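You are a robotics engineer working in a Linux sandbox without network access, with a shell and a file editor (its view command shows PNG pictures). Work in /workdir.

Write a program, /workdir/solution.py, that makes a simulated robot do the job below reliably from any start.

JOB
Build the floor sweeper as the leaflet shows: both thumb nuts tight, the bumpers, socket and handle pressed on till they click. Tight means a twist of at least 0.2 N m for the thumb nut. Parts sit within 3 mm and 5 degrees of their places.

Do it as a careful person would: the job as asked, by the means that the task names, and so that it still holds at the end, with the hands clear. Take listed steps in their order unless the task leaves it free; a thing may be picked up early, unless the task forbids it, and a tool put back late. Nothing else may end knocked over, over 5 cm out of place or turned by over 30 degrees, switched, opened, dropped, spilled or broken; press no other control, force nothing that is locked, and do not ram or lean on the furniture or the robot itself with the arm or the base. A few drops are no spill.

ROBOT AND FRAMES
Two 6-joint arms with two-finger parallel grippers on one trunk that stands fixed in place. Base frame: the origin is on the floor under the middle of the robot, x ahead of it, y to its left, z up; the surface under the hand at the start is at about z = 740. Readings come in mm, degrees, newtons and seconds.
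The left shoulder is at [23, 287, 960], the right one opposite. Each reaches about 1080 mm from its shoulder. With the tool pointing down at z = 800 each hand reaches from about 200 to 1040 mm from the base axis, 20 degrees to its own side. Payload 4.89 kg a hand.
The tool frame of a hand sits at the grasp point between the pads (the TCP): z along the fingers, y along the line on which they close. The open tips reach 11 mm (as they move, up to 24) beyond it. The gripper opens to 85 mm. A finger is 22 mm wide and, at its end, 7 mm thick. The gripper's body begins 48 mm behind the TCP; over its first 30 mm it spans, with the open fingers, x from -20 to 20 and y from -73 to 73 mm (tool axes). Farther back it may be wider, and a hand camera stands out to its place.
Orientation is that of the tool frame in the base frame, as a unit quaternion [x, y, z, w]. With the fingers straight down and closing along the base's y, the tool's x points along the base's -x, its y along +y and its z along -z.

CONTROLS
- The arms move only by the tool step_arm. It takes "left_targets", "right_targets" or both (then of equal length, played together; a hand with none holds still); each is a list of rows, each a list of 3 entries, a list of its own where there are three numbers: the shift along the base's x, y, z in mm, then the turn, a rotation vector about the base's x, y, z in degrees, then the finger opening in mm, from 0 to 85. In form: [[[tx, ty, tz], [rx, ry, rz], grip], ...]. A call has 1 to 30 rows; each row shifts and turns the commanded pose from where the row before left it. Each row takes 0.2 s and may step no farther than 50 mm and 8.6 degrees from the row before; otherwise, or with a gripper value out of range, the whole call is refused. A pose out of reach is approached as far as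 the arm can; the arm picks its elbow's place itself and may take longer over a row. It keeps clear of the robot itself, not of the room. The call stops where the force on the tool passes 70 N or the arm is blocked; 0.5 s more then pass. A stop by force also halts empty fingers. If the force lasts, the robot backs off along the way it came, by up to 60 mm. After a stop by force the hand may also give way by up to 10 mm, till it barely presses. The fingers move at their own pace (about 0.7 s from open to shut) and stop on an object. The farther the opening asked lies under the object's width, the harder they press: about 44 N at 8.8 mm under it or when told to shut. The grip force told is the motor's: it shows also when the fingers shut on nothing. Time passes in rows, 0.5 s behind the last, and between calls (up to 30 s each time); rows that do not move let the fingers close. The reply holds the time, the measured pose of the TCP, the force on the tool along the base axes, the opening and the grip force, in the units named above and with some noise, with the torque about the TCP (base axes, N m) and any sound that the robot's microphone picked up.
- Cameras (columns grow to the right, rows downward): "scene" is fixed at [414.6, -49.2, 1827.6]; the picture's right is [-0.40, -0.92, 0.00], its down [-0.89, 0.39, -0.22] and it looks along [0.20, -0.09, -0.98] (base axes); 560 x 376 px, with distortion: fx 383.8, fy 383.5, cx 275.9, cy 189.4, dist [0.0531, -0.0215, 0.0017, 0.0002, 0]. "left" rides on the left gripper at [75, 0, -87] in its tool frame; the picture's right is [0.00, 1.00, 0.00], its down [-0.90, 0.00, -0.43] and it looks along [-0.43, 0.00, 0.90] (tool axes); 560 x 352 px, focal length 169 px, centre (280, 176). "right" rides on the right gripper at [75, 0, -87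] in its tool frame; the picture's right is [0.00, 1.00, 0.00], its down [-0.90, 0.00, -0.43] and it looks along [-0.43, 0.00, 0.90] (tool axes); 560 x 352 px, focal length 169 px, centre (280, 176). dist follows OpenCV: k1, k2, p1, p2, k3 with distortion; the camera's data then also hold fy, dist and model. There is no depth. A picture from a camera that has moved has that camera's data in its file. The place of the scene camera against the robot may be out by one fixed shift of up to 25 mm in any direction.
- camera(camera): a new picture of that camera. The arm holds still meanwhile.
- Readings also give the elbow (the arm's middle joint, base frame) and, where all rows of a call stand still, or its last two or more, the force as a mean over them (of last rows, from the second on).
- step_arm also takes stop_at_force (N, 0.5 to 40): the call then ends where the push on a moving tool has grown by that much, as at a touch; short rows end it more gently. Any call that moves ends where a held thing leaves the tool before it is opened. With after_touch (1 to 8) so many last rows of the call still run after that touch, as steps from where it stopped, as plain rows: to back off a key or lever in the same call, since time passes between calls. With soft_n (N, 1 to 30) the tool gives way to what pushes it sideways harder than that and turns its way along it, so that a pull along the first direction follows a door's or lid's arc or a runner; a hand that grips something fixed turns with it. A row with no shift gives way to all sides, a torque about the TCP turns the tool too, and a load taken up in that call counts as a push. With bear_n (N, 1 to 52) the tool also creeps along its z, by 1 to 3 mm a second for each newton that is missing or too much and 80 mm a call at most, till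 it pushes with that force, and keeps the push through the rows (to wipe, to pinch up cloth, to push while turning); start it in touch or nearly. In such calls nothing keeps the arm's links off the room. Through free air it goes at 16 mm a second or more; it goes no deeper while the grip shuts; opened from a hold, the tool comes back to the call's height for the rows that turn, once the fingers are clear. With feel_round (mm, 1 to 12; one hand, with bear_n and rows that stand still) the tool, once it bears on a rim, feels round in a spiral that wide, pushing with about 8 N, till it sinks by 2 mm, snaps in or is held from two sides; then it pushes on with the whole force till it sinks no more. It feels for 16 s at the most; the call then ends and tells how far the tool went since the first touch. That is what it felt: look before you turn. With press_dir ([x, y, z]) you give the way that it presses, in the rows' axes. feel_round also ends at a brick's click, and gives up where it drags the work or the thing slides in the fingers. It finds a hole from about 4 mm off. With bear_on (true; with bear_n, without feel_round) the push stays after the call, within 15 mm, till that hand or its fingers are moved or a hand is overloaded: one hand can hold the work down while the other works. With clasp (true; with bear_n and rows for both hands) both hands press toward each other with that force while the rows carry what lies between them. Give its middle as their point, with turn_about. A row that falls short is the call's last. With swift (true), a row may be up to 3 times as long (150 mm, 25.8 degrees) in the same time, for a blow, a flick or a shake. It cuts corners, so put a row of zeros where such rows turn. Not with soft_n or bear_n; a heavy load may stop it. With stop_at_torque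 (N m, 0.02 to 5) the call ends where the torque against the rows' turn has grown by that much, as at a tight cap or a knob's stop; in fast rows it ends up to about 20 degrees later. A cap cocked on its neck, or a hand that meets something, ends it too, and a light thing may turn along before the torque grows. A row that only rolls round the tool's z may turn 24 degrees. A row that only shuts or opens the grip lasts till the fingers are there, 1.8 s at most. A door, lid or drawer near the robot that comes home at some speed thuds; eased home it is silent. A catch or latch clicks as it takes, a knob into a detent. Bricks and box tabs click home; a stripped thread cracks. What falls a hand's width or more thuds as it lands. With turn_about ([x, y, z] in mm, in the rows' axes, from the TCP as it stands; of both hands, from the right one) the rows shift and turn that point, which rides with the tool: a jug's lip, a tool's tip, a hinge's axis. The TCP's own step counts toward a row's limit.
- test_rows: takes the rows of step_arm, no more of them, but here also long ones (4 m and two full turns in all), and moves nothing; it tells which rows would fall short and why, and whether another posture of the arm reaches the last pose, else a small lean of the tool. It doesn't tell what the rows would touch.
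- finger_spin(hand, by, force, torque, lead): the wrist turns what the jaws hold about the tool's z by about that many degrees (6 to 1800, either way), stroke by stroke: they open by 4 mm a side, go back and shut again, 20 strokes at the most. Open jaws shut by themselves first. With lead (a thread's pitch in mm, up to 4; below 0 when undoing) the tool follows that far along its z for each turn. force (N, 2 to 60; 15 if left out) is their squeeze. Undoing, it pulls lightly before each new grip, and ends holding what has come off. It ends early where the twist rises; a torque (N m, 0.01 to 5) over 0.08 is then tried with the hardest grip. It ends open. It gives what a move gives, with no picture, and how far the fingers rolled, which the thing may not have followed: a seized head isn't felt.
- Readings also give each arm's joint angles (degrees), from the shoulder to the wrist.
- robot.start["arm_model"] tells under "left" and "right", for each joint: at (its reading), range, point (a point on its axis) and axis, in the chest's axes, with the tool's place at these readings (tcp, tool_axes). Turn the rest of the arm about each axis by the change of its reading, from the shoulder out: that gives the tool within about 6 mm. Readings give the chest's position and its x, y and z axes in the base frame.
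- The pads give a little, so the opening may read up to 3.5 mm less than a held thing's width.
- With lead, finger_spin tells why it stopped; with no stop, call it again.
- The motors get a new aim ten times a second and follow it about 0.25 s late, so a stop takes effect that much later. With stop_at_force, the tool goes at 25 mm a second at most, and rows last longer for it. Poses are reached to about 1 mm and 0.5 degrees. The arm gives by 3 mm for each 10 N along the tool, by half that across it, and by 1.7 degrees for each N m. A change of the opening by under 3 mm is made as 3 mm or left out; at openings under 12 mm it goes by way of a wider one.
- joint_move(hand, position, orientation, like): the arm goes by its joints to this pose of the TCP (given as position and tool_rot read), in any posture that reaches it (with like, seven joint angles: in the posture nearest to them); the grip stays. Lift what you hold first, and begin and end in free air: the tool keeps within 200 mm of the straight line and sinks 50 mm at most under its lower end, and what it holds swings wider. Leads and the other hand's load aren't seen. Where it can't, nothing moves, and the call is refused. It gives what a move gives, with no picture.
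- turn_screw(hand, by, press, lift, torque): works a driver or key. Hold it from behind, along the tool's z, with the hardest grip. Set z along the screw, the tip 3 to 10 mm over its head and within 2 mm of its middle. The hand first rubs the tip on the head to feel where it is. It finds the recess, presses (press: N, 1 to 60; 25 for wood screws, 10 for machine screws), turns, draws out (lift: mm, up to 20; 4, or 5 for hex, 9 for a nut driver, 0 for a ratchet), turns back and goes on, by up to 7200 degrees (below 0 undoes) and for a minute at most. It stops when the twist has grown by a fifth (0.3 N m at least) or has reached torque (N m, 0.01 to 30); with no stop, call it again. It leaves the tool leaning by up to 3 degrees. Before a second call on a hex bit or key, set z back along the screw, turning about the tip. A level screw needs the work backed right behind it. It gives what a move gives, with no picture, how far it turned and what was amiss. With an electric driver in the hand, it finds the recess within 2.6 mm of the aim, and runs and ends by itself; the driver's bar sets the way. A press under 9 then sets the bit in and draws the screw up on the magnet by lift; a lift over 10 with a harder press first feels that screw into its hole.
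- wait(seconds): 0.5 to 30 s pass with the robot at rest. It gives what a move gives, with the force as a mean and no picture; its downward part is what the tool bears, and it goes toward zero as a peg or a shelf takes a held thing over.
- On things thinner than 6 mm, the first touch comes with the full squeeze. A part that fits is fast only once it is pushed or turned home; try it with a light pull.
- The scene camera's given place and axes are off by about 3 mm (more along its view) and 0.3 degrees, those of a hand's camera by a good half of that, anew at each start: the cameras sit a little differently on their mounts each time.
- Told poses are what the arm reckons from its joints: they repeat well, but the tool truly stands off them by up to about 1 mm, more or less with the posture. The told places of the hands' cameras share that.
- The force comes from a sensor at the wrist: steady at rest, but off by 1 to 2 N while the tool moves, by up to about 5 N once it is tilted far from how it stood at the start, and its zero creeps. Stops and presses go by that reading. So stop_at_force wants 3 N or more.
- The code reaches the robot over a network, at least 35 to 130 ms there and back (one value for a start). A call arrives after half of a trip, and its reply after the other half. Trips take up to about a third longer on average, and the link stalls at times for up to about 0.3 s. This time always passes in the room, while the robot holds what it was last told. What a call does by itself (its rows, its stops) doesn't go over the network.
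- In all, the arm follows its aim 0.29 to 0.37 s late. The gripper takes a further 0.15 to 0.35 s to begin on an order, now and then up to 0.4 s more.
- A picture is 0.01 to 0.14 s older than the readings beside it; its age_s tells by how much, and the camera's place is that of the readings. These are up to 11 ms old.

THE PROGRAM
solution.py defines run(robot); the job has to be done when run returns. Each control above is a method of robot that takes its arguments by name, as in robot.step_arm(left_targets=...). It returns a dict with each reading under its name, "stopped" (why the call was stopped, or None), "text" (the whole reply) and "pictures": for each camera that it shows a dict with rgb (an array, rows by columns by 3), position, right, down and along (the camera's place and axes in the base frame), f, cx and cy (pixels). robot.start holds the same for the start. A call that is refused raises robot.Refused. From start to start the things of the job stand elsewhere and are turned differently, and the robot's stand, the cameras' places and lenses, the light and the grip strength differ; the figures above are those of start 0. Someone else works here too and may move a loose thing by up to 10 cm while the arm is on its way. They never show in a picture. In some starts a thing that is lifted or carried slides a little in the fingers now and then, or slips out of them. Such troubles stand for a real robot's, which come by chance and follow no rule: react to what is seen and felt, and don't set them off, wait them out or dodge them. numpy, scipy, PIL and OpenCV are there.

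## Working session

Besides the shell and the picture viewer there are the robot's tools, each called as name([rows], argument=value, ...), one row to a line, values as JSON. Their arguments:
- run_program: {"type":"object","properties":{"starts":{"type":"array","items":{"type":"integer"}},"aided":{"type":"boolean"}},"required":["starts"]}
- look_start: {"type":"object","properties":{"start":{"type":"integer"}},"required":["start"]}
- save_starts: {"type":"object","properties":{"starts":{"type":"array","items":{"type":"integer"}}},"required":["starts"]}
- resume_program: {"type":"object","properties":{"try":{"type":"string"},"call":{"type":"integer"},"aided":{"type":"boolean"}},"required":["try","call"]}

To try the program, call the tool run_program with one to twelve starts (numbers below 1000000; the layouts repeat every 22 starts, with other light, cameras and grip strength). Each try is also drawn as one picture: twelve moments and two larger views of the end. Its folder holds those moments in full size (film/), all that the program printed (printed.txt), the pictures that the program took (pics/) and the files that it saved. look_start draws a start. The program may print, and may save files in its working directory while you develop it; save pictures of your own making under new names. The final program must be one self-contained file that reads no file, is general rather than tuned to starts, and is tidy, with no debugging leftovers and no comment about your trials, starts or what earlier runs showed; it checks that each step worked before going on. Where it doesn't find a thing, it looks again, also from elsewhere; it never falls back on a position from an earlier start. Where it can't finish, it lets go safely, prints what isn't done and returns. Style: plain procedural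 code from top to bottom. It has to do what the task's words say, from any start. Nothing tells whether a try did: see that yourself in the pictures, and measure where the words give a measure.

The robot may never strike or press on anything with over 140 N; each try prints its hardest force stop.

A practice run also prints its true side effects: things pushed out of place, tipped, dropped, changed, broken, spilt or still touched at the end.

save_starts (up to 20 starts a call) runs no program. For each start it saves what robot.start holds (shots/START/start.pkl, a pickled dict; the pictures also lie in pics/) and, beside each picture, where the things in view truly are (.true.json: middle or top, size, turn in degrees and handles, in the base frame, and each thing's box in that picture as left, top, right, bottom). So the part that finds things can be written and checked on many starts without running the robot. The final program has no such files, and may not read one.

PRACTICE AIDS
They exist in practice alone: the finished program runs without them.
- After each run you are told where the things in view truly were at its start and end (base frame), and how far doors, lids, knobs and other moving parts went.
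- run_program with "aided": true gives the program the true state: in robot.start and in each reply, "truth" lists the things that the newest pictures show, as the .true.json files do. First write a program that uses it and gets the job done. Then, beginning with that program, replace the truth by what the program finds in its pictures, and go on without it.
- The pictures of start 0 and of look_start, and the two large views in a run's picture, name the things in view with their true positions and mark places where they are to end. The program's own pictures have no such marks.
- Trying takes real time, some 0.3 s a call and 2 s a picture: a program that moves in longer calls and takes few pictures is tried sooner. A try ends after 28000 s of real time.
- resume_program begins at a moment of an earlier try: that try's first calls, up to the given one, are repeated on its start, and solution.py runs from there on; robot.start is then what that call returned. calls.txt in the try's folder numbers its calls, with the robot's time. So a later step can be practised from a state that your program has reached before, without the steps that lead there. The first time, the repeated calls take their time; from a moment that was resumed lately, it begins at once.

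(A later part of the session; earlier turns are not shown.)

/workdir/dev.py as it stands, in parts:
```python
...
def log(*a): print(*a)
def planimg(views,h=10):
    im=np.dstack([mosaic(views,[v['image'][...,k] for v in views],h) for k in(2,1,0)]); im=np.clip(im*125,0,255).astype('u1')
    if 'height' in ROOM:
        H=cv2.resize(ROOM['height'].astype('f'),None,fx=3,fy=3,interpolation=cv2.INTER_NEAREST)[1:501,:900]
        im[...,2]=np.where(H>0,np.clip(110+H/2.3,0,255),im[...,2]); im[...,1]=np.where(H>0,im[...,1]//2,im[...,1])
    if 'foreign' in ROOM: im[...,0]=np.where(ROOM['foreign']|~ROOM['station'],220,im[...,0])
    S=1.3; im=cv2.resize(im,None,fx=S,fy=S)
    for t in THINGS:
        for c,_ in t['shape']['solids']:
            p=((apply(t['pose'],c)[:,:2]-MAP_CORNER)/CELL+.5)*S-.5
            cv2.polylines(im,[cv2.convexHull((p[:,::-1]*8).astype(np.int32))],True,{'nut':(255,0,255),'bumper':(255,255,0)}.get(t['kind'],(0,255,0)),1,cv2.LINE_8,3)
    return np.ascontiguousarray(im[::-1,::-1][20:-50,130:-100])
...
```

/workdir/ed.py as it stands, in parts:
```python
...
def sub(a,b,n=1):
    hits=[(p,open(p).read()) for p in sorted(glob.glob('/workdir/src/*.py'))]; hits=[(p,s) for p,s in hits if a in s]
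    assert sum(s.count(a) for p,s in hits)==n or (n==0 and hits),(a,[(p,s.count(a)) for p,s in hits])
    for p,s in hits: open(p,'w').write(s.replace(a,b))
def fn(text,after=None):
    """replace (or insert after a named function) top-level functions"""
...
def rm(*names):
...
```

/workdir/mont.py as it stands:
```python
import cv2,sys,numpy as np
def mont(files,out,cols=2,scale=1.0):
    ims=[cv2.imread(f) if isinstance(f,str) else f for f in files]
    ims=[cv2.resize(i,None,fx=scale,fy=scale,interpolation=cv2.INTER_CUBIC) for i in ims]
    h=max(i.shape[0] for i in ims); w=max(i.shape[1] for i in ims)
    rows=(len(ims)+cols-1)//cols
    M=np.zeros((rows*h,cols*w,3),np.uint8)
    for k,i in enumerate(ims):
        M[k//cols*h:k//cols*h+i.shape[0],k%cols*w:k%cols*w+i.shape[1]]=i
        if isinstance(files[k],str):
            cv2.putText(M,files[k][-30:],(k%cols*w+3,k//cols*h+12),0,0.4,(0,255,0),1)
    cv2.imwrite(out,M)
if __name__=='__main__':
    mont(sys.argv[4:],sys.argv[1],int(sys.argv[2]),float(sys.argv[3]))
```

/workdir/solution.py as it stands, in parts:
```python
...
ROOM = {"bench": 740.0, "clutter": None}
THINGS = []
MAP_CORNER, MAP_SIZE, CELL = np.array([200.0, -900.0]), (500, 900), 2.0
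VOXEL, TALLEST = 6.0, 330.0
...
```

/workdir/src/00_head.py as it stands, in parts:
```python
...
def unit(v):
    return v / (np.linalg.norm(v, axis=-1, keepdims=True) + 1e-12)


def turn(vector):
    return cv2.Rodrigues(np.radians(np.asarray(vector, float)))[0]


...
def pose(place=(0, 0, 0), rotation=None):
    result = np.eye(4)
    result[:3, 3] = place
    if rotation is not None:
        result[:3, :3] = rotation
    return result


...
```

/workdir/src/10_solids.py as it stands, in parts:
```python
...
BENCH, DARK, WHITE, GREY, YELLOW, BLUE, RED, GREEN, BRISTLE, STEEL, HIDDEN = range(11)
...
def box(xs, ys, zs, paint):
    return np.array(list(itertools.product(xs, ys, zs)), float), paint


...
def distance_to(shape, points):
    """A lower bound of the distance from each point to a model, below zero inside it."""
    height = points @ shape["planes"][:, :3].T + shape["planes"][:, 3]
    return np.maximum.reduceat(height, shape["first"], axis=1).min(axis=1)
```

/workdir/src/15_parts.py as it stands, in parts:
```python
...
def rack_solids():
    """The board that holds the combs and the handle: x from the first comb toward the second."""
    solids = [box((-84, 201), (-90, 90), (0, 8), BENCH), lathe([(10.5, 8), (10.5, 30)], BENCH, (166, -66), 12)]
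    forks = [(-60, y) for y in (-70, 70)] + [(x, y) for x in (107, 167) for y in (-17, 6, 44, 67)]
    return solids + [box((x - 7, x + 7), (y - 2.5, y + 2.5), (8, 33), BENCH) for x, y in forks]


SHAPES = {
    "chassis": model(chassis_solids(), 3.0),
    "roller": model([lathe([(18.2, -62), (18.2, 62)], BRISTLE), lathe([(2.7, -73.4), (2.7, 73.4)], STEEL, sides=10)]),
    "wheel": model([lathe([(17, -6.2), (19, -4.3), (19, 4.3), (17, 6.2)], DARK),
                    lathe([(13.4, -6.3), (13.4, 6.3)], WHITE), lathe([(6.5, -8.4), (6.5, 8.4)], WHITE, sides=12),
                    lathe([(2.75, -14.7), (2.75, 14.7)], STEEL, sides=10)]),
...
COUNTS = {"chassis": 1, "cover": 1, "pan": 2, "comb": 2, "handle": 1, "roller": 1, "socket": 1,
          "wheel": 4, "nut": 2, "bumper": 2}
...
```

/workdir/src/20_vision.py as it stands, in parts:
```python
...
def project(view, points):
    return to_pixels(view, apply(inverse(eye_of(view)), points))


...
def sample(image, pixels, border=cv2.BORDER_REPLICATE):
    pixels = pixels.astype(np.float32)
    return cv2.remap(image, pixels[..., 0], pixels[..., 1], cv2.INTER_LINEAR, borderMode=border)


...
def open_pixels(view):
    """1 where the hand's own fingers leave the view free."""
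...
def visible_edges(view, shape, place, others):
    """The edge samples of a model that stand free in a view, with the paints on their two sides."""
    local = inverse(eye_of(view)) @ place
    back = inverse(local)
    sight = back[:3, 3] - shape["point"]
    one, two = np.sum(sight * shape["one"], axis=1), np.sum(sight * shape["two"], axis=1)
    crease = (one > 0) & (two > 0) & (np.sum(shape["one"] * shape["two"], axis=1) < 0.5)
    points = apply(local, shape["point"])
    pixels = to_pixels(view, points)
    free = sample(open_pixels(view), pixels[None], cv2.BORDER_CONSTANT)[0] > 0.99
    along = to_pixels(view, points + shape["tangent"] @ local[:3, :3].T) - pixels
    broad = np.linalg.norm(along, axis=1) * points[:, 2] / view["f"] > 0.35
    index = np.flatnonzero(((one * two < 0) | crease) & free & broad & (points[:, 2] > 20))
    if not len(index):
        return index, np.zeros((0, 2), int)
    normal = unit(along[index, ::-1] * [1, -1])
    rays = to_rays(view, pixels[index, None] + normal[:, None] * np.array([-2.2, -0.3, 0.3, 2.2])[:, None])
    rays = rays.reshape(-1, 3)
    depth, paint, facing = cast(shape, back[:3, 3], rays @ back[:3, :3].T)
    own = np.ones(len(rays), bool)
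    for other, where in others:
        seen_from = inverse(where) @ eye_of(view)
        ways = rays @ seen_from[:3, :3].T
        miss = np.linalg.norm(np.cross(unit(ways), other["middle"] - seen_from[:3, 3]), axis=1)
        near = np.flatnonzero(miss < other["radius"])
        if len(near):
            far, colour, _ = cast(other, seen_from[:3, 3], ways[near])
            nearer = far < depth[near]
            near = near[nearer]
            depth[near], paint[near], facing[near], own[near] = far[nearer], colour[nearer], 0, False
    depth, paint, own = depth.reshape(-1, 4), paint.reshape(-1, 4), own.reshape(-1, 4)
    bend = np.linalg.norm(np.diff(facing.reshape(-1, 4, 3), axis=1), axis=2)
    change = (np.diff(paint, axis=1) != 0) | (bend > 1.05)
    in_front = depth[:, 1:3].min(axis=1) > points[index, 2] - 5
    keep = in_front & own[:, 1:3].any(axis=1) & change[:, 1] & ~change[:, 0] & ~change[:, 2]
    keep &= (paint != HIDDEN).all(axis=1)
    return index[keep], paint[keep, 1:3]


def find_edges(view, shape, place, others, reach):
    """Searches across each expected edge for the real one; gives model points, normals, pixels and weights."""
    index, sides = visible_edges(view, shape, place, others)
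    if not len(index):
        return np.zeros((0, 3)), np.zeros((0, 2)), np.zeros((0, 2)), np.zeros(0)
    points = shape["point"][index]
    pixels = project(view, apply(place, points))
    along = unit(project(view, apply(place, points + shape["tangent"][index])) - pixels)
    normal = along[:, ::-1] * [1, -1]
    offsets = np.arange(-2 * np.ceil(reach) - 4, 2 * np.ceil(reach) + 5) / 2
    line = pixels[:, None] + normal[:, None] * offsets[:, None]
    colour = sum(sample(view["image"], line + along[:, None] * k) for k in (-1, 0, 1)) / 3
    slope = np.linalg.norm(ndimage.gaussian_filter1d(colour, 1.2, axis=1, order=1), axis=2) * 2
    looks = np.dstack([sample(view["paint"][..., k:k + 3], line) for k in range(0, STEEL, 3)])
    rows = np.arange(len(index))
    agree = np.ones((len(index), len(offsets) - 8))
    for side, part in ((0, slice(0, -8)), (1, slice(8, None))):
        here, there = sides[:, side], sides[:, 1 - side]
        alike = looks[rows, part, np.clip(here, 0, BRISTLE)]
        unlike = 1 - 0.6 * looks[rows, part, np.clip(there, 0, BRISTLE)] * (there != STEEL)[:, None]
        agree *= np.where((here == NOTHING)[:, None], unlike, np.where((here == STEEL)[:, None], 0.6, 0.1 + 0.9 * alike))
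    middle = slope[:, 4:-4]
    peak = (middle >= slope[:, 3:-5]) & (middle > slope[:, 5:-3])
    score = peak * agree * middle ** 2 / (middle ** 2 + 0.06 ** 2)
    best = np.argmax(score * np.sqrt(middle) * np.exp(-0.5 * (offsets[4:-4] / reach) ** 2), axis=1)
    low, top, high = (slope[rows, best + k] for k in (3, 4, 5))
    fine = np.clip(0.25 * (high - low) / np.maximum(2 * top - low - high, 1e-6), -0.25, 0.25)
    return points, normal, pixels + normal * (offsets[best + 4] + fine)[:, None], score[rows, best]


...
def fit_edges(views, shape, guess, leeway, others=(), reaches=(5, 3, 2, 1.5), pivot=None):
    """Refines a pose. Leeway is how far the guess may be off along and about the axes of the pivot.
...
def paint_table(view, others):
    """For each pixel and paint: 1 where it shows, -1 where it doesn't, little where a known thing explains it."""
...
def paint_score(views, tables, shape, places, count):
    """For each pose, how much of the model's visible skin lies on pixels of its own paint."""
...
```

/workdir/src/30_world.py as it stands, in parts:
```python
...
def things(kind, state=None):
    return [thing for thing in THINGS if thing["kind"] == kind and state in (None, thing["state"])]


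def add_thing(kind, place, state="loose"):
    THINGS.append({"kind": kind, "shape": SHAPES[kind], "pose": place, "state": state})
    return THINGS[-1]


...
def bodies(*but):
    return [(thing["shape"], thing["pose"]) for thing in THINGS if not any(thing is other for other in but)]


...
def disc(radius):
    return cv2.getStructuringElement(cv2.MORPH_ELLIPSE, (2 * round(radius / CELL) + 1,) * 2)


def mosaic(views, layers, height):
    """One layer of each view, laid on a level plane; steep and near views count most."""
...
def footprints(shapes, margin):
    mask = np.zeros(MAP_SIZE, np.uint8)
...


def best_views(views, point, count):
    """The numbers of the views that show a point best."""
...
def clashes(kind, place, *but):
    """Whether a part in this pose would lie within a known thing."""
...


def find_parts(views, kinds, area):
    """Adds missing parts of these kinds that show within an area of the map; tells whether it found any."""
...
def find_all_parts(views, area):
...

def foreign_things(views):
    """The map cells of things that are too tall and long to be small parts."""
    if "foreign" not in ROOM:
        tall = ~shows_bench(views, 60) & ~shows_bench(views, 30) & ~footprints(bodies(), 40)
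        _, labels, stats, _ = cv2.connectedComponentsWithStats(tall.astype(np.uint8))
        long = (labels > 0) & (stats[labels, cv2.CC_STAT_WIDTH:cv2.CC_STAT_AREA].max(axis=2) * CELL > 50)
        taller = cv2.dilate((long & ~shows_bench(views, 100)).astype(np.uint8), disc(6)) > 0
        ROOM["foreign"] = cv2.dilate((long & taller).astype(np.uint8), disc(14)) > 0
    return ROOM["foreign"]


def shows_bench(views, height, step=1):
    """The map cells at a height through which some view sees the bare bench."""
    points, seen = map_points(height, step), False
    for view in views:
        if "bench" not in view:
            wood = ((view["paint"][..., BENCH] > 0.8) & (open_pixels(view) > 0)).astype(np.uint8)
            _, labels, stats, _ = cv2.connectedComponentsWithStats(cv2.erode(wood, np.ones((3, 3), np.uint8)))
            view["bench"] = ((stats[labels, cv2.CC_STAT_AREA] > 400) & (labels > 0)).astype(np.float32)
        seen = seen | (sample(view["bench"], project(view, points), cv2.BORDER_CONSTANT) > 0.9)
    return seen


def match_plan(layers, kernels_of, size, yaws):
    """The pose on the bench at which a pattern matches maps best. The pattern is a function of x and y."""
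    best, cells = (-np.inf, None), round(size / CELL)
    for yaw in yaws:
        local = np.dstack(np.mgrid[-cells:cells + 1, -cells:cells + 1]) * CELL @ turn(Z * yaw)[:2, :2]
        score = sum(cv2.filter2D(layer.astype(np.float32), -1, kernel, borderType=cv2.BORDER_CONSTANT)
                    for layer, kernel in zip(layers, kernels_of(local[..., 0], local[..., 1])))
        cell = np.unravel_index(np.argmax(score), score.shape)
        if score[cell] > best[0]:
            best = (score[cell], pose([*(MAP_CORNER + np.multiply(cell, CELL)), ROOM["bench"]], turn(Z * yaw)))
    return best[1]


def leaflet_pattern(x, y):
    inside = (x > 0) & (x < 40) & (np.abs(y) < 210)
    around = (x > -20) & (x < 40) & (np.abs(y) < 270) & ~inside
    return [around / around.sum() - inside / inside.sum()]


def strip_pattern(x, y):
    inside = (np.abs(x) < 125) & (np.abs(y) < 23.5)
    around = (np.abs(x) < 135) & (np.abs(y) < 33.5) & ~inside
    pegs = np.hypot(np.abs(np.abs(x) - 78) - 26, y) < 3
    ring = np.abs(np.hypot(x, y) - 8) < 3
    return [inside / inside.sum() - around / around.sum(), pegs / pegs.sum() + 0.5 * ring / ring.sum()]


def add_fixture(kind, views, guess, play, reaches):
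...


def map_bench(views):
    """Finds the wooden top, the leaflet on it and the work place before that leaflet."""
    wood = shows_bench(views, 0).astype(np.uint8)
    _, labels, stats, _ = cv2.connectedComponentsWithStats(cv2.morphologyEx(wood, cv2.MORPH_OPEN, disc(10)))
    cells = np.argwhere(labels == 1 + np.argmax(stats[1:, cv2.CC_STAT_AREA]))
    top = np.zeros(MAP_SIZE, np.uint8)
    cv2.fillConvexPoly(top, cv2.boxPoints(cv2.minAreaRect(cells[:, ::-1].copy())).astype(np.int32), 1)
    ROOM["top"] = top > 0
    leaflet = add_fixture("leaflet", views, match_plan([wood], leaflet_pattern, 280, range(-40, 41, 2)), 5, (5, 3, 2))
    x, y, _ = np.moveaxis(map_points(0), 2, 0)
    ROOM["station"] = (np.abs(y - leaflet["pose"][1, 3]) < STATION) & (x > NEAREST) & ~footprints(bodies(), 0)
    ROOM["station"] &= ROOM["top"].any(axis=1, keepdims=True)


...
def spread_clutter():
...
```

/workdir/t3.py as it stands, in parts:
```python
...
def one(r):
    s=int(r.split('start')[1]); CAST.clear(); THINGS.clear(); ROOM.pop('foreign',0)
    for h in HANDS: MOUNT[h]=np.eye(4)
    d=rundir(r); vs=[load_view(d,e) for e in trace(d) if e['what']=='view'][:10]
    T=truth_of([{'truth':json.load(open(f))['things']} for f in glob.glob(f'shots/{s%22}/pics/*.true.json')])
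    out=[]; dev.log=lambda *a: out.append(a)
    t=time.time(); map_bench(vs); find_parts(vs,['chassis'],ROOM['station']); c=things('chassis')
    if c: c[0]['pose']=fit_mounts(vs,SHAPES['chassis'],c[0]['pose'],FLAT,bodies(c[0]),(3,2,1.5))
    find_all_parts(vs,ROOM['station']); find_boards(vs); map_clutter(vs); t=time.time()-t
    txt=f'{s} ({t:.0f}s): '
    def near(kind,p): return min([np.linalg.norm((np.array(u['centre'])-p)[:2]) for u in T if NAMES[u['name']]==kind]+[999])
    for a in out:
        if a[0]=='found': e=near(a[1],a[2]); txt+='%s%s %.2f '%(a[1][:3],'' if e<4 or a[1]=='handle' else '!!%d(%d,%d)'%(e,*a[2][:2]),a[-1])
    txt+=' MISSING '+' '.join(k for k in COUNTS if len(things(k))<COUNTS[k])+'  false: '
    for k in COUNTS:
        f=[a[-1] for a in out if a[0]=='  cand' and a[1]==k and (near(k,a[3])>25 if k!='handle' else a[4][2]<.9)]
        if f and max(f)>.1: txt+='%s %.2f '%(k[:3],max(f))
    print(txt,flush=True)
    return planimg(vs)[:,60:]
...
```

View /workdir/v/a.png

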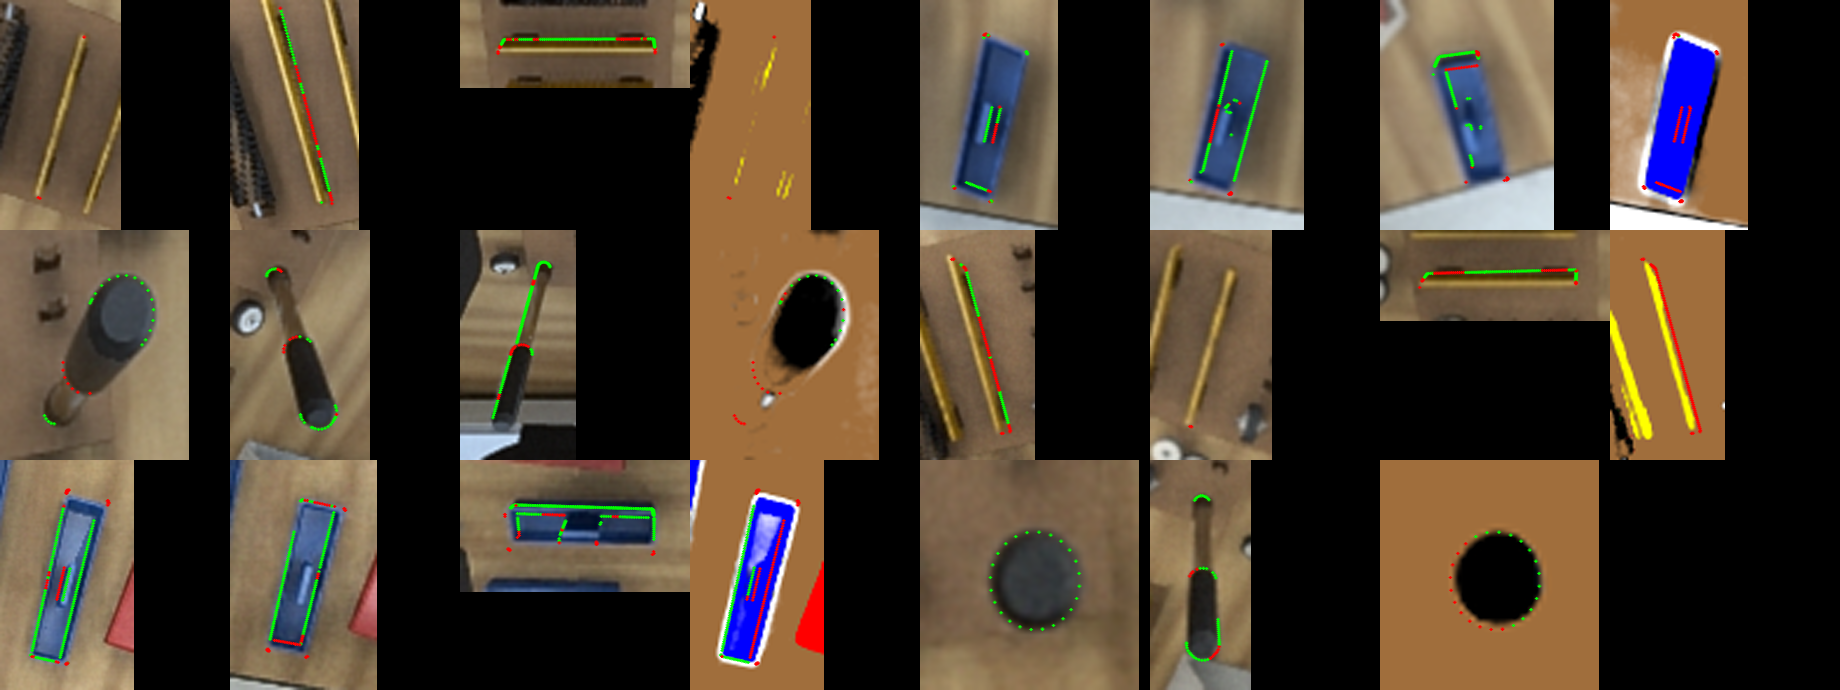

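```bash
cd /workdir && python3 - <<'E'
from ed import *
sub('''    change = (np.diff(paint, axis=1) != 0) | (bend > 1.05)
    in_front = depth[:, 1:3].min(axis=1) > points[index, 2] - 5
    keep = in_front & own[:, 1:3].any(axis=1) & change[:, 1] & ~change[:, 0] & ~change[:, 2]
    keep &= (paint != HIDDEN).all(axis=1)
    return index[keep], paint[keep, 1:3]''','''    border = np.diff(paint, axis=1) != 0
    lone = np.all((border | (bend > 1.05)) == [False, True, False], axis=1)
    tinted = np.all(border == [False, True, False], axis=1) & np.isin(paint, (YELLOW, BLUE, RED, GREEN)).any(axis=1)
    in_front = depth[:, 1:3].min(axis=1) > 0.96 * points[index, 2] - 1
    keep = (lone | tinted) & in_front & own[:, 1:3].any(axis=1) & (paint != HIDDEN).all(axis=1)
    return index[keep], paint[keep, 1:3], lone[keep]''')
sub('        return index, np.zeros((0, 2), int)\n','        return index, None, None\n')
sub('''    """The edge samples of a model that stand free in a view, with the paints on their two sides."""''','''    """The edge samples of a model that show in a view, the paints on their two sides, and which stand alone."""''')
sub('index, sides = visible_edges','index, sides, lone = visible_edges')
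sub('''    slope = np.linalg.norm(ndimage.gaussian_filter1d(colour, 1.2, axis=1, order=1), axis=2) * 2
''','''    inward = np.where(np.isin(sides[:, 0], shape["paint"]), -2.0, 2.0)[:, None]
    shading = unit(sample(view["image"], (pixels + normal * inward)[:, None])) * ~lone[:, None, None]
    colour = colour - shading * np.sum(colour * shading, axis=2, keepdims=True)
    slope = np.linalg.norm(ndimage.gaussian_filter1d(colour, 1.2, axis=1, order=1), axis=2) * 2
''')
fn('''
def foreign_things(views):
    """The map cells of things that are too tall and long to be small parts."""
    if "foreign" not in ROOM:
        tall = (heights_seen(views) > 75) & ~footprints(bodies(), 30)
        _, labels, stats, _ = cv2.connectedComponentsWithStats(tall.astype(np.uint8))
        long = (labels > 0) & (stats[labels, cv2.CC_STAT_WIDTH:cv2.CC_STAT_AREA].max(axis=2) * CELL > 60)
        ROOM["foreign"] = cv2.dilate(long.astype(np.uint8), disc(12)) > 0
    return ROOM["foreign"]


def shows_bench(views, height):
    """The map cells at a height through which some view sees the bare bench."""
    points, seen = map_points(height), False
    for view in views:
        if "bench" not in view:
            wood = ((view["paint"][..., BENCH] > 0.8) & (open_pixels(view) > 0)).astype(np.uint8)
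            _, labels, stats, _ = cv2.connectedComponentsWithStats(cv2.erode(wood, np.ones((3, 3), np.uint8)))
            view["bench"] = ((stats[labels, cv2.CC_STAT_AREA] > 400) & (labels > 0)).astype(np.float32)
        seen = seen | (sample(view["bench"], project(view, points), cv2.BORDER_CONSTANT) > 0.9)
    return seen


def heights_seen(views):
    """How high things may stand on the bench: as high as no view sees the bench through them."""
    if "hull" not in ROOM:
        inner = ndimage.distance_transform_edt(ROOM["top"]) * CELL > 20
        standing, ROOM["hull"] = inner, np.zeros(MAP_SIZE, np.float32)
        for level in np.arange(10, TALLEST, 10):
            standing = inner & (ndimage.binary_dilation(standing, iterations=2) | (level < 50))
            standing &= ~shows_bench(views, level)
            ROOM["hull"][standing] = level + 10
    return ROOM["hull"]


def map_points(height):
    rows, columns = np.mgrid[:MAP_SIZE[0], :MAP_SIZE[1]]
    return np.dstack([MAP_CORNER[0] + rows * CELL, MAP_CORNER[1] + columns * CELL,
                      np.full(rows.shape, ROOM["bench"] + height)])


def match_plan(layers, pattern, size, yaws, area):
    """The pose on the bench at which a pattern, a function of x and y, matches some maps best."""
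    best, cells = (-np.inf, None), round(size / CELL)
    for yaw in yaws:
        local = np.dstack(np.mgrid[-cells:cells + 1, -cells:cells + 1]) * CELL @ turn(Z * yaw)[:2, :2]
        score = area * sum(cv2.filter2D(layer.astype(np.float32), -1, kernel, borderType=cv2.BORDER_CONSTANT)
                           for layer, kernel in zip(layers, pattern(local[..., 0], local[..., 1])))
        cell = np.unravel_index(np.argmax(score), score.shape)
        if score[cell] > best[0]:
            best = (score[cell], pose([*(MAP_CORNER + np.multiply(cell, CELL)), ROOM["bench"]], turn(Z * yaw)))
    log("pattern", best[0], best[1][:3, 3])
    return best[1]


def board_pattern(kind, x, y):
    """A board is redder than the bench round it, and its pegs and forks are dark."""
    (low_x, low_y, _), (high_x, high_y, _) = SHAPES[kind]["solids"][0][0][[0, -1]]
    beyond = np.max([low_x - x, x - high_x, low_y - y, y - high_y], axis=0)
    inside, around = beyond < 0, (beyond >= 0) & (beyond < 10)
    points = np.column_stack([x.ravel(), y.ravel(), np.full(x.size, 14)])
    pegs = np.zeros(x.shape)
    pegs[inside] = np.abs(distance_to(SHAPES[kind], points[inside.ravel()]) + 2) < 3
    return [inside / inside.sum() - around / around.sum(), 1.5 * pegs / pegs.sum()]


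def find_boards(views):
    """Adds the two boards, whose forks and pegs the fingers have to miss."""
    images = [cv2.GaussianBlur(view["image"], (0, 0), 0.6) for view in views]
    redness = mosaic(views, [(i[..., 0] + i[..., 2] - 2 * i[..., 1]) / (i.sum(axis=2) + 0.1) for i in images], 8)
    light = np.log(mosaic(views, [i.sum(axis=2) for i in images], 14) + 0.1)
    wood = (mosaic(views, [view["paint"][..., BENCH] for view in views], 8) > 0.7) & ROOM["station"]
    wood &= ndimage.distance_transform_edt(ROOM["top"]) * CELL > 25
    redness = np.clip((redness - np.median(redness[wood])) / 0.02, -1, 1)
    spots = np.clip((cv2.GaussianBlur(light, (0, 0), 4) - light) / 0.15, -1, 1)
    for kind, size, turns in (("rack", 230, 360), ("strip", 140, 180)):
        bare = wood & ~footprints(bodies(), 4)
        guess = match_plan([redness * bare, spots * bare], functools.partial(board_pattern, kind), size,
                           range(0, turns, 2), ROOM["station"])
        add_fixture(kind, [views[k] for k in best_views(views, guess[:3, 3], 4)], guess, 2, (2, 1.5))


def find_racked_parts(views):
    """Adds the combs and the handle if they show in their holders."""
    rack = things("rack")[0]["pose"]
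    for kind, at in (("comb", (0, 0, 21)), ("comb", (47, 0, 21)), ("handle", (166, -66, 8))):
        guess = rack @ pose(at, turn(Z * 90))
        tables = [paint_table(view, bodies()) for view in views]
        place, share = fit_edges(views, SHAPES[kind], guess, (1, 1, 0.3, 0.3, 0.3, 0.5), bodies(), (3, 2))
        shown = paint_score(views, tables, SHAPES[kind], place[None], 400)[1][0]
        if shown > -0.5 and not clashes(kind, place):
            add_thing(kind, place)
            log("found", kind, place[:3, 3], share, shown)


def map_clutter(views):
    """Heights of all that has no model, on the bench and beyond it."""
    step, top = round(VOXEL / CELL), ROOM["top"]
    known = footprints(bodies(), 14) | footprints([(SHAPES["leaflet"], things("leaflet")[0]["pose"])], 30)
    rows = np.flatnonzero(top.any(axis=1))
    beside = np.clip((ndimage.distance_transform_edt(~top) * CELL - 170) * 2.5, 0, TALLEST)
    beside[:(rows[0] + rows[-1]) // 2] = np.minimum(beside[:(rows[0] + rows[-1]) // 2], 40)
    height = np.maximum(heights_seen(views) * (~known | foreign_things(views)), beside)
    height[:round((NEAREST + 40 - MAP_CORNER[0]) / CELL)] = 0
    height[rows[-1] + 1:] = 3 * TALLEST
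    ROOM["height"] = ndimage.maximum_filter(height, step)[::step, ::step]
    spread_clutter()
''')
rm('strip_pattern')
sub('''    return solids + [box((x - 7, x + 7), (y - 2.5, y + 2.5), (8, 33), BENCH) for x, y in forks]''','''    solids += [box((x + s * 2, x + s * 5), (y - 10, y + 10), (8, 18), BENCH)
               for x in (0, 47) for y in (-47, 47) for s in (-1, 1)]
    return solids + [box((x - 7, x + 7), (y - 2.5, y + 2.5), (8, 33), BENCH) for x, y in forks]''')
s=open('t3.py').read()
s=s.replace("find_all_parts(vs,ROOM['station']); find_boards(vs);","find_boards(vs); find_racked_parts(vs); find_all_parts(vs,ROOM['station']);").replace("ROOM.pop('foreign',0)","ROOM.pop('foreign',0); ROOM.pop('hull',0)")
s=s.replace("        if a[0]=='found'","        if a[0]=='pattern': txt+='P%.2f '%a[1]\n        if a[0]=='found'")
open('t3.py','w').write(s)
E
python3 t3.py $(seq 22 32)
```

```text
multiprocessing.pool.RemoteTraceback: 
"""
Traceback (most recent call last):
  File "/workdir/t3.py", line 9, in one
    t=time.time(); map_bench(vs); find_parts(vs,['chassis'],ROOM['station']); c=things('chassis')
                   ~~~~~~~~~^^^^
  File "/workdir/src/30_world.py", line 261, in map_bench
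    leaflet = add_fixture("leaflet", views, match_plan([wood], leaflet_pattern, 280, range(-40, 41, 2)), 5, (5, 3, 2))
                                            ~~~~~~~~~~^^^^^^^^^^^^^^^^^^^^^^^^^^^^^^^^^^^^^^^^^^^^^^^^^
TypeError: match_plan() missing 1 required positional argument: 'area'
"""

The above exception was the direct cause of the following exception:

Traceback (most recent call last):
  File "/workdir/t3.py", line 26, in <module>
    ims=Pool(2).map(one,[f'006_start{s}' if s.isdigit() else s for s in sys.argv[1:]],1)
TypeError: match_plan() missing 1 required positional argument: 'area'
```

View /workdir/v/a.png

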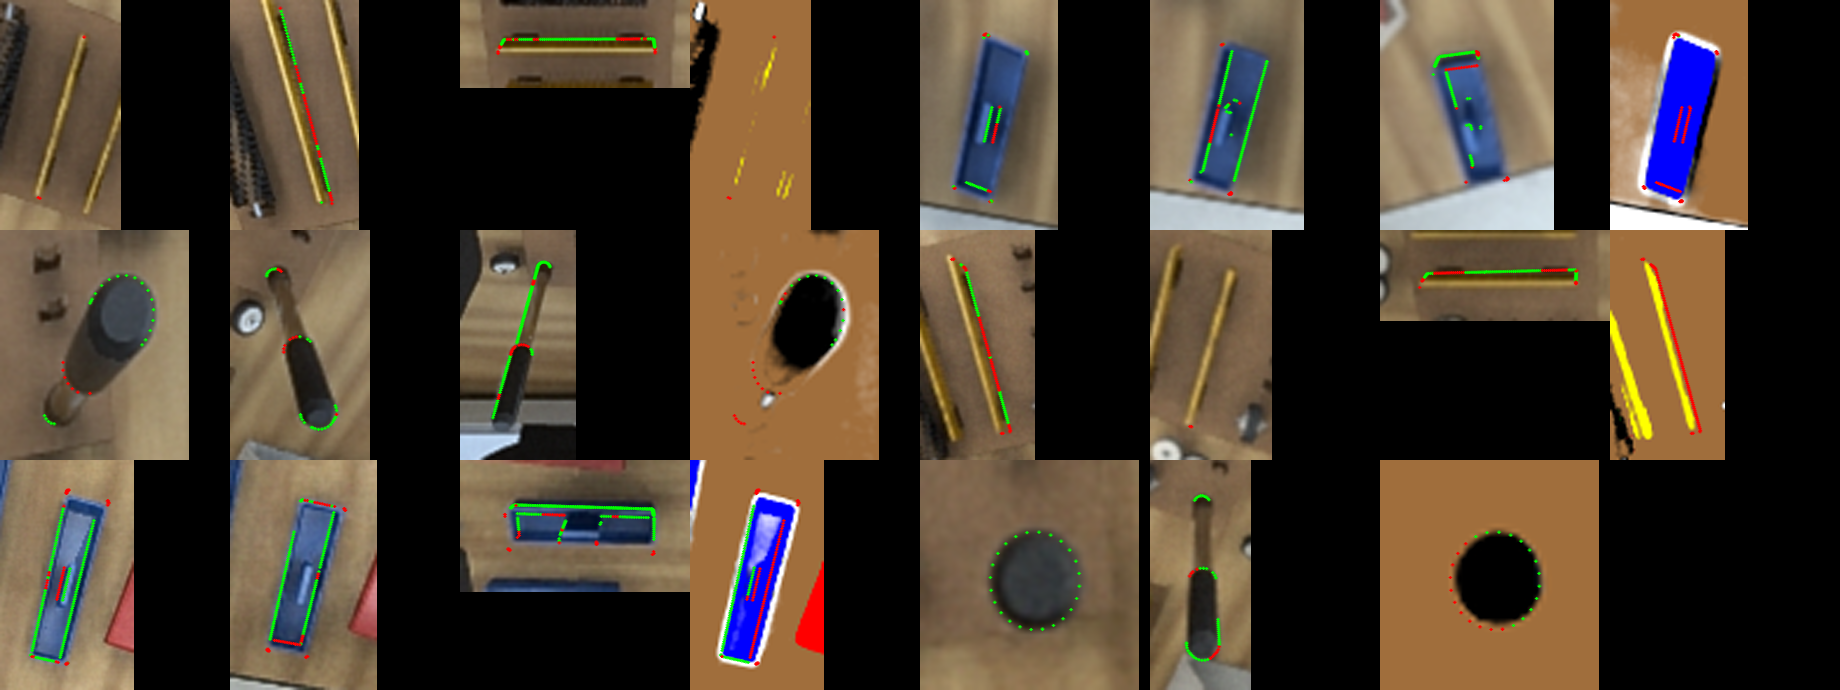

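```bash
cd /workdir && python3 - <<'E'
from ed import *
sub('''    leaflet = add_fixture("leaflet", views, match_plan([wood], leaflet_pattern, 280, range(-40, 41, 2)), 5, (5, 3, 2))''','''    guess = match_plan([wood], leaflet_pattern, 280, range(-40, 41, 2), ROOM["top"])
    leaflet = add_fixture("leaflet", views, guess, 5, (5, 3, 2))''')
E
python3 t3.py $(seq 22 32) 2>&1 | tail -12
```

```text
23 (62s): P0.87 cha 0.67 P1.12 P1.21 com 0.24 com 0.17 han 0.65 cov 0.80 pan 0.76 pan 0.73 soc 0.74 rol 0.72 whe 0.76 whe 0.74 whe 0.72 whe 0.71 bum 0.94 bum 0.84 nut 0.75 nut 0.54  MISSING   false: soc 0.12 whe 0.24 nut 0.30 bum 0.66 
22 (67s): P0.92 cha 0.73 P1.26 P1.46 com 0.12 com -0.04 han 0.64 cov 0.87 pan 0.73 pan!!4(664,100) 0.69 soc 0.76 rol 0.68 whe 0.71 whe 0.70 whe 0.69 bum 0.89 bum!!334(1078,-277) 0.82 nut 0.68 nut 0.63  MISSING wheel  false: rol 0.14 soc 0.12 whe 0.22 nut 0.32 bum 0.82 
24 (61s): P0.92 cha 0.73 P1.03 P1.34 com 0.06 com -0.17 han 0.49 cov 0.87 pan 0.73 pan!!4(751,217) 0.72 soc 0.66 rol 0.60 whe 0.64 whe 0.62 whe 0.59 whe 0.56 bum 0.89 bum 0.75 nut 0.67 nut 0.51  MISSING   false: rol 0.13 soc 0.11 whe 0.23 nut 0.37 bum 0.77 
25 (75s): P0.91 cha 0.74 P1.09 P1.55 han -0.47 cov 0.86 pan 0.74 pan 0.67 soc 0.73 rol 0.54 com!!311(788,-491) 0.43 com!!277(787,-456) 0.37 whe 0.69 whe 0.65 whe 0.50 bum 0.79 whe 0.40 nut 0.61 bum 0.56 nut!!419(1061,495) 0.28  MISSING   false: com 0.43 rol 0.10 whe 0.21 nut 0.41 bum 0.65 
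27 (55s): P0.95 cha 0.58 P1.34 P1.21 com 0.16 com 0.03 han 0.67 cov 0.85 pan 0.75 pan 0.72 soc 0.59 rol 0.69 whe 0.74 whe 0.69 whe 0.63 whe 0.58 bum 0.92 nut 0.67 nut 0.59 bum!!588(529,-468) 0.34  MISSING   false: rol 0.20 soc 0.11 whe 0.27 nut 0.43 bum 0.70 
26 (80s): P0.83 cha 0.82 P1.12 P1.39 cov 0.86 pan!!9(929,411) 0.70 pan!!10(764,419) 0.63 soc 0.69 rol 0.79 com!!268(844,-392) 0.42 com!!18(744,-163) 0.22 han 0.56 whe 0.74 whe 0.72 whe 0.67 bum 0.77 bum 0.76 nut 0.53 nut 0.67  MISSING wheel  false: com 0.42 han 0.13 whe 0.24 nut 0.34 bum 0.61 
28 (54s): P0.95 cha 0.64 P1.22 P1.44 com 0.03 com!!4(687,-343) -0.20 han 0.50 cov 0.86 pan 0.65 pan 0.62 soc 0.72 rol 0.63 whe 0.67 whe 0.64 whe 0.63 whe 0.46 bum 0.72 nut 0.65 nut 0.61  MISSING bumper  false: cha 0.11 rol 0.13 whe 0.22 nut 0.33 bum 0.76 
29 (52s): P0.90 cha 0.77 P1.28 P1.41 com 0.27 com 0.20 han 0.73 cov 0.83 pan 0.74 pan 0.72 soc 0.74 rol 0.76 whe 0.79 whe 0.79 whe 0.77 whe 0.71 bum 0.78 nut 0.77 bum 0.74 nut 0.69  MISSING   false: rol 0.13 whe 0.25 nut 0.31 bum 0.66 
30 (55s): P0.85 cha 0.79 P1.27 P1.70 com 0.05 com -0.13 han 0.38 cov 0.87 pan 0.71 pan 0.70 soc 0.78 rol 0.74 whe 0.73 whe 0.72 whe 0.71 whe 0.68 bum 0.87 nut 0.68 nut 0.62 bum!!571(688,-600) 0.36  MISSING   false: rol 0.15 whe 0.25 nut 0.34 bum 0.72 
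31 (53s): P0.95 cha 0.72 P1.24 P1.57 com 0.25 com 0.15 han 0.62 cov 0.83 pan!!4(760,206) 0.77 pan 0.73 soc 0.77 rol 0.72 whe 0.84 whe 0.74 whe 0.72 bum 0.89 bum 0.89 nut 0.71 nut!!599(1066,497) 0.30  MISSING wheel  false: cha 0.11 rol 0.20 soc 0.16 whe 0.24 nut 0.33 bum 0.69 
32 (46s): P0.86 cha 0.66 P1.19 P1.38 han -0.45 cov 0.86 pan 0.70 pan!!10(733,343) 0.61 soc 0.61 rol 0.57 com!!285(788,-454) 0.40 com!!336(786,-509) 0.38 whe 0.65 whe 0.64 whe 0.62 whe 0.52 bum 0.80 bum 0.78 nut 0.73 nut 0.57  MISSING   false: com 0.40 whe 0.32 nut 0.44 bum 0.78 
```

View /workdir/v/a.png

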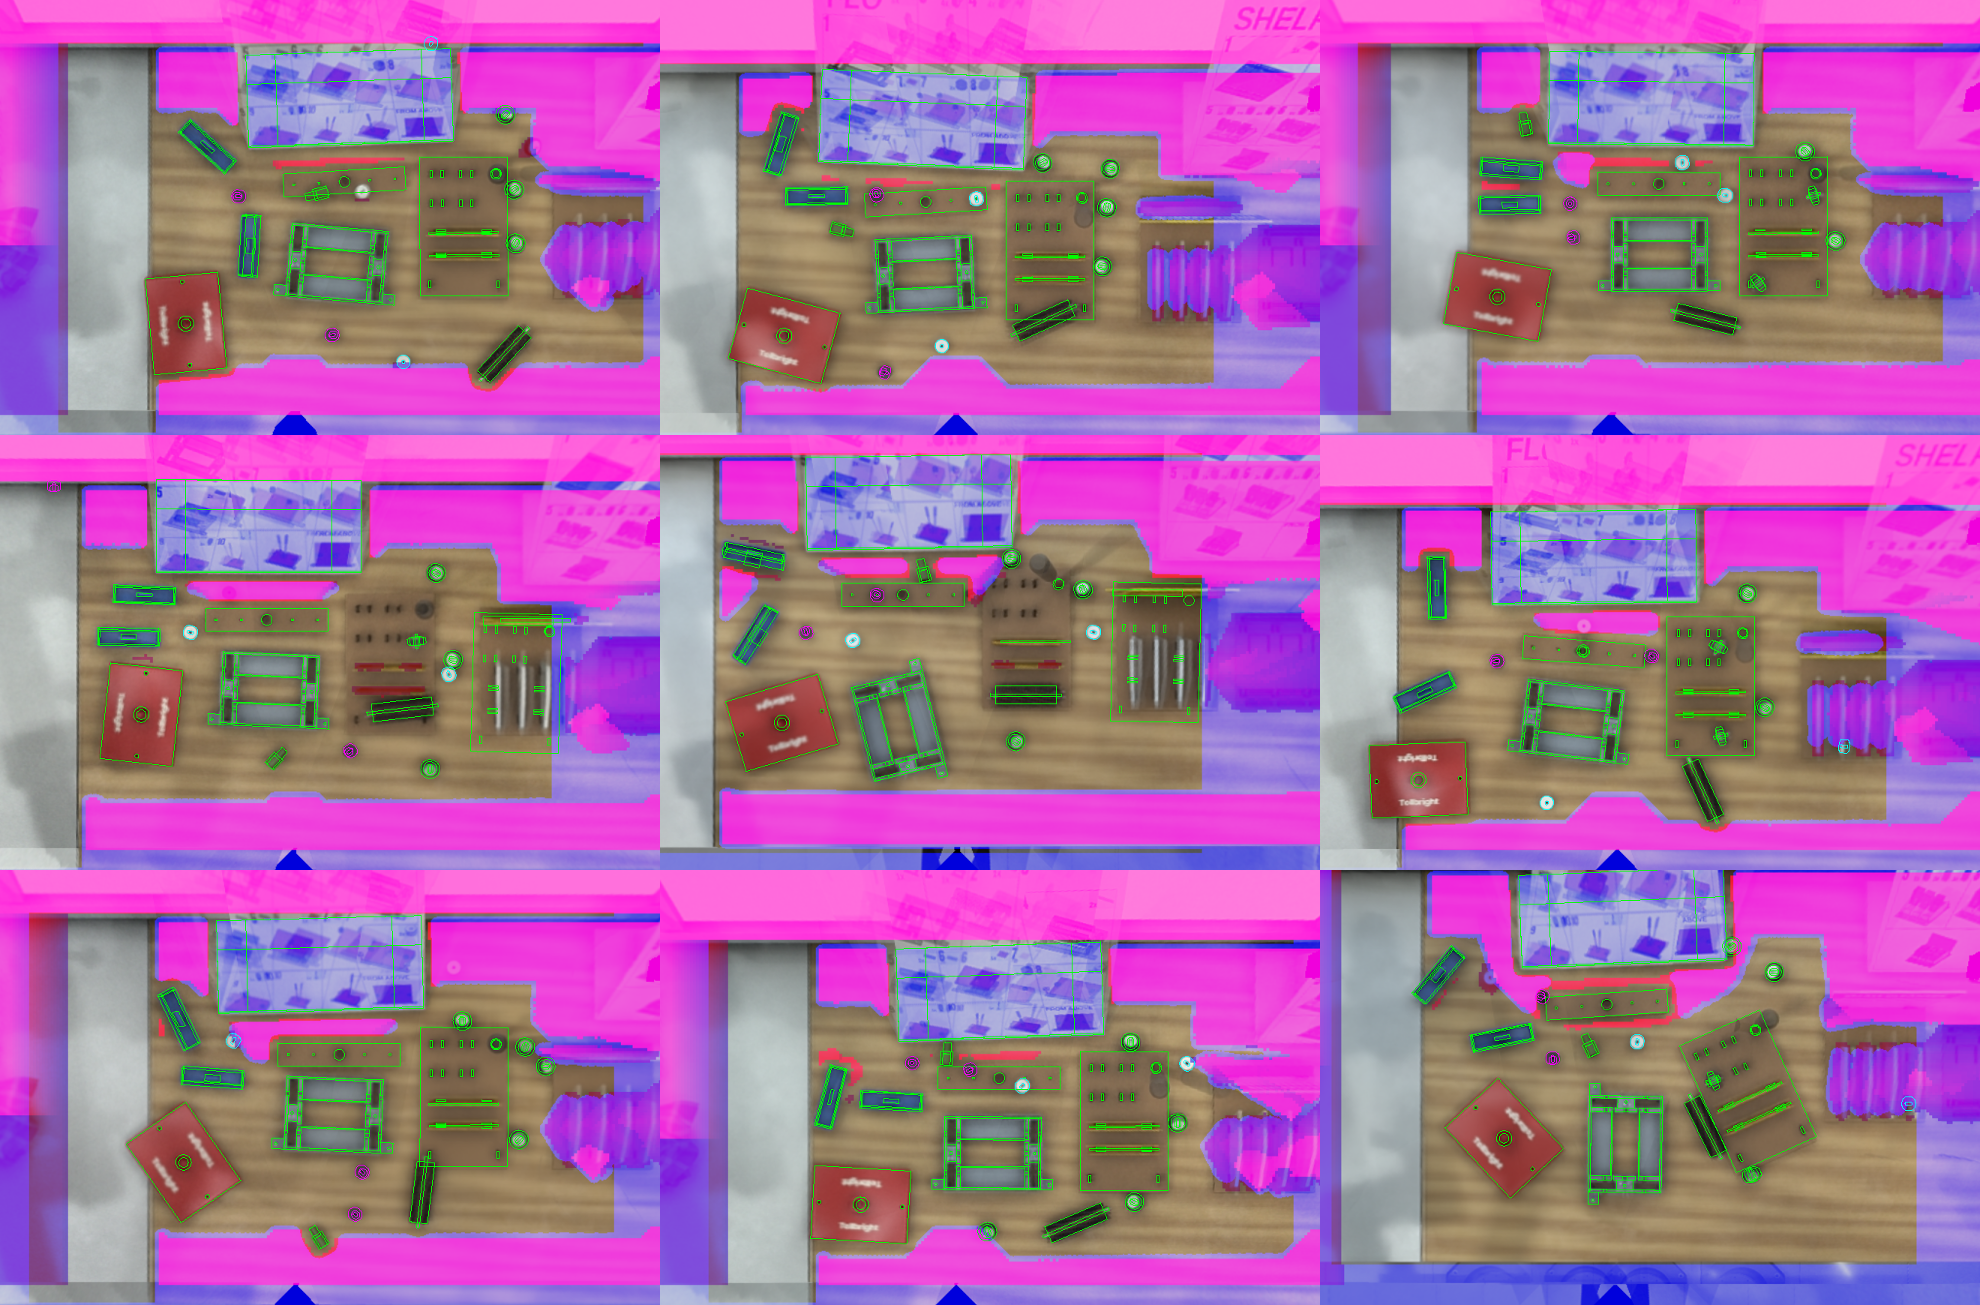

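```bash
cd /workdir && python3 - <<'E'
from ed import *
rm('foreign_things')
fn('''
def heights_seen(views):
    """How high things may stand on the bench: as high as no view sees the bench through them."""
    standing, height = ndimage.distance_transform_edt(ROOM["top"]) * CELL > 30, np.zeros(MAP_SIZE, np.float32)
    for level in np.arange(12, TALLEST, 12):
        standing &= ndimage.binary_dilation(~shows_bench(views, level), iterations=3)
        height[standing] = level + 12
    return np.maximum(ndimage.minimum_filter(height, 3), height * (height > 80))


def map_clutter(views):
    """Maps what has no model, on the bench and beyond it, and takes the tall things out of the work place."""
    top, height = ROOM["top"], heights_seen(views)
    height[footprints(bodies(), 25)] = 0
    _, labels, stats, _ = cv2.connectedComponentsWithStats((height > 70).astype(np.uint8))
    foreign = (labels > 0) & (stats[labels, cv2.CC_STAT_WIDTH:cv2.CC_STAT_AREA].max(axis=2) * CELL > 60)
    ROOM["station"] &= cv2.dilate(foreign.astype(np.uint8), disc(10)) == 0
    rows = np.flatnonzero(top.any(axis=1))
    beside = np.clip((ndimage.distance_transform_edt(~top) * CELL - 170) * 2.5, 0, TALLEST)
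    beside[:(rows[0] + rows[-1]) // 2] = np.minimum(beside[:(rows[0] + rows[-1]) // 2], 40)
    ROOM["height"] = np.maximum(height, beside)
    ROOM["height"][:round((NEAREST + 60 - MAP_CORNER[0]) / CELL)] = 0
    ROOM["height"][rows[-1] + 1:] = 3 * TALLEST


def spread_clutter():
    """Turns the heights of all that has no model into a distance field."""
    step = round(VOXEL / CELL)
    parts = [(thing["shape"], thing["pose"]) for thing in THINGS if thing["state"] != "fixed"]
    ROOM["height"][footprints(parts, 18) & ROOM["station"]] = 0
    free = np.arange(0, 2 * TALLEST, VOXEL) >= ndimage.maximum_filter(ROOM["height"], step)[::step, ::step, None]
    ROOM["clutter"] = ndimage.distance_transform_edt(free).astype(np.float32) * VOXEL - VOXEL / 2


def find_all_parts(views, area, groups=GROUPS):
    for group in groups:
        for _ in range(3):
            missing = [kind for kind in group if len(things(kind)) < COUNTS[kind]]
            if not missing or not find_parts(views, missing, area):
                break
''')
sub('''    ROOM["station"] &= ROOM["top"].any(axis=1, keepdims=True)
''','''    ROOM["station"] &= ROOM["top"].any(axis=1, keepdims=True) & (x < x[ROOM["top"]].max() - 15)
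''')
sub('''    wood &= ndimage.distance_transform_edt(ROOM["top"]) * CELL > 25
''','''    wood &= ndimage.distance_transform_edt(ROOM["top"]) * CELL > 25
    roomy = ndimage.distance_transform_edt(ROOM["station"]) * CELL
''')
sub('''range(0, turns, 2), ROOM["station"])''','''range(0, turns, 2), roomy > 0.6 * SHAPES[kind]["half"][1])''')
s=open('t3.py').read()
s=s.replace("find_boards(vs); find_racked_parts(vs); find_all_parts(vs,ROOM['station']); map_clutter(vs);","find_all_parts(vs,ROOM['station'],GROUPS[:5]); map_clutter(vs); find_boards(vs); find_racked_parts(vs); find_all_parts(vs,ROOM['station']); spread_clutter();")
open('t3.py','w').write(s)
s=open('dev.py').read()
s=s.replace("H=cv2.resize(ROOM['height'].astype('f'),None,fx=3,fy=3,interpolation=cv2.INTER_NEAREST)[1:501,:900]","H=ROOM['height']").replace("if 'foreign' in ROOM: im[...,0]=np.where(ROOM['foreign']|~ROOM['station']","if 'station' in ROOM: im[...,0]=np.where(~ROOM['station']")
open('dev.py','w').write(s)
E
python3 t3.py $(seq 22 32) 2>&1 | tail -12 | sed 's/ 0\./ ./g'
```

```text
22 (47s): P0.92 cha .73 cov .87 pan .73 pan!!4(664,100) .69 soc .75 rol .68 P1.27 P1.45 com .12 com -0.04 han .64 whe .72 whe .72 whe .65 whe .63 bum .84 bum .73 nut .68 nut .63  MISSING   false: rol .14 soc .12 whe .24 nut .32 bum .67 
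23 (50s): P0.87 cha .67 cov .80 pan .76 pan .73 soc .74 rol .72 P1.14 P1.20 com .23 com .17 han .65 whe .76 whe .74 whe .72 whe .71 bum .94 bum .84 nut .75 nut .54  MISSING   false: soc .12 whe .24 nut .30 bum .66 
24 (48s): P0.92 cha .72 cov .87 pan .69 pan .69 soc .68 rol .61 P1.04 P1.34 com .05 com -0.17 han .48 whe .65 whe .60 whe .60 whe .57 bum .89 bum .81 nut .64 nut .53  MISSING   false: cha .10 rol .11 whe .24 nut .35 bum .78 
25 (48s): P0.91 cha .75 cov .86 pan!!8(849,307) .72 pan .69 soc .72 rol .55 P1.01 P1.59 com -0.02 com!!4(687,-194) -0.02 han .31 whe .68 whe .64 whe .59 bum .79 whe .41 nut .64 nut .61 bum .58  MISSING   false: whe .23 nut .30 bum .67 
26 (52s): P0.83 cha .82 cov .86 pan .74 pan!!5(914,415) .70 soc .69 rol .79 P1.02 P1.37 com -0.03 com!!4(737,-144) .12 han .52 whe .75 whe .73 whe .65 whe .64 bum .86 bum .80 nut .52  MISSING nut  false: rol .11 whe .24 nut .48 bum .65 
27 (55s): P0.95 cha .58 cov .85 pan .76 pan .69 soc .60 rol .69 P1.36 P1.13 com .17 com .05 han .66 whe .74 whe .71 whe .63 bum .92 whe .57 bum .80 nut .69 nut .59  MISSING   false: rol .12 soc .11 whe .24 nut .38 bum .71 
28 (49s): P0.95 cha .64 cov .86 pan .69 pan .63 soc .71 rol .63 P1.24 P1.44 com .03 com!!4(687,-343) -0.20 han .50 whe .67 whe .62 whe .62 bum .72 bum .70 whe .44 nut .63 nut .61  MISSING   false: rol .13 whe .24 nut .28 bum .68 
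29 (46s): P0.90 cha .77 cov .83 pan .76 pan .72 soc .76 rol .76 P1.28 P1.38 com .27 com .19 han .73 whe .79 whe .78 whe .77 whe .74 bum .81 bum .80 nut .69 nut .66  MISSING   false: cha .11 rol .14 soc .13 whe .27 nut .30 bum .73 
30 (55s): P0.85 cha .79 cov .87 pan .73 pan .67 soc .78 rol .73 P1.26 P1.68 com .05 com -0.14 han .38 whe .72 whe .70 whe .70 whe .65 bum .81 bum .79 nut .74 nut .51  MISSING   false: rol .11 whe .26 nut .37 bum .76 
31 (59s): P0.95 cha .73 cov .83 pan!!4(760,206) .75 pan .73 soc .76 rol .72 P1.24 P1.57 com .25 com .16 han .62 whe .85 whe .75 whe .73 bum .91 bum .90 nut .82 nut .74 whe .46  MISSING   false: cha .11 rol .14 soc .13 whe .26 nut .37 bum .75 
32 (59s): P0.86 cha .66 cov .86 pan .72 pan .72 soc .60 rol .57 P1.02 P1.34 com -0.21 com -0.23 han .33 whe .67 whe .64 whe .56 whe .52 bum .78 bum .73 nut .68 nut!!4(720,44) .58  MISSING   false: whe .26 nut .33 bum .65 
```

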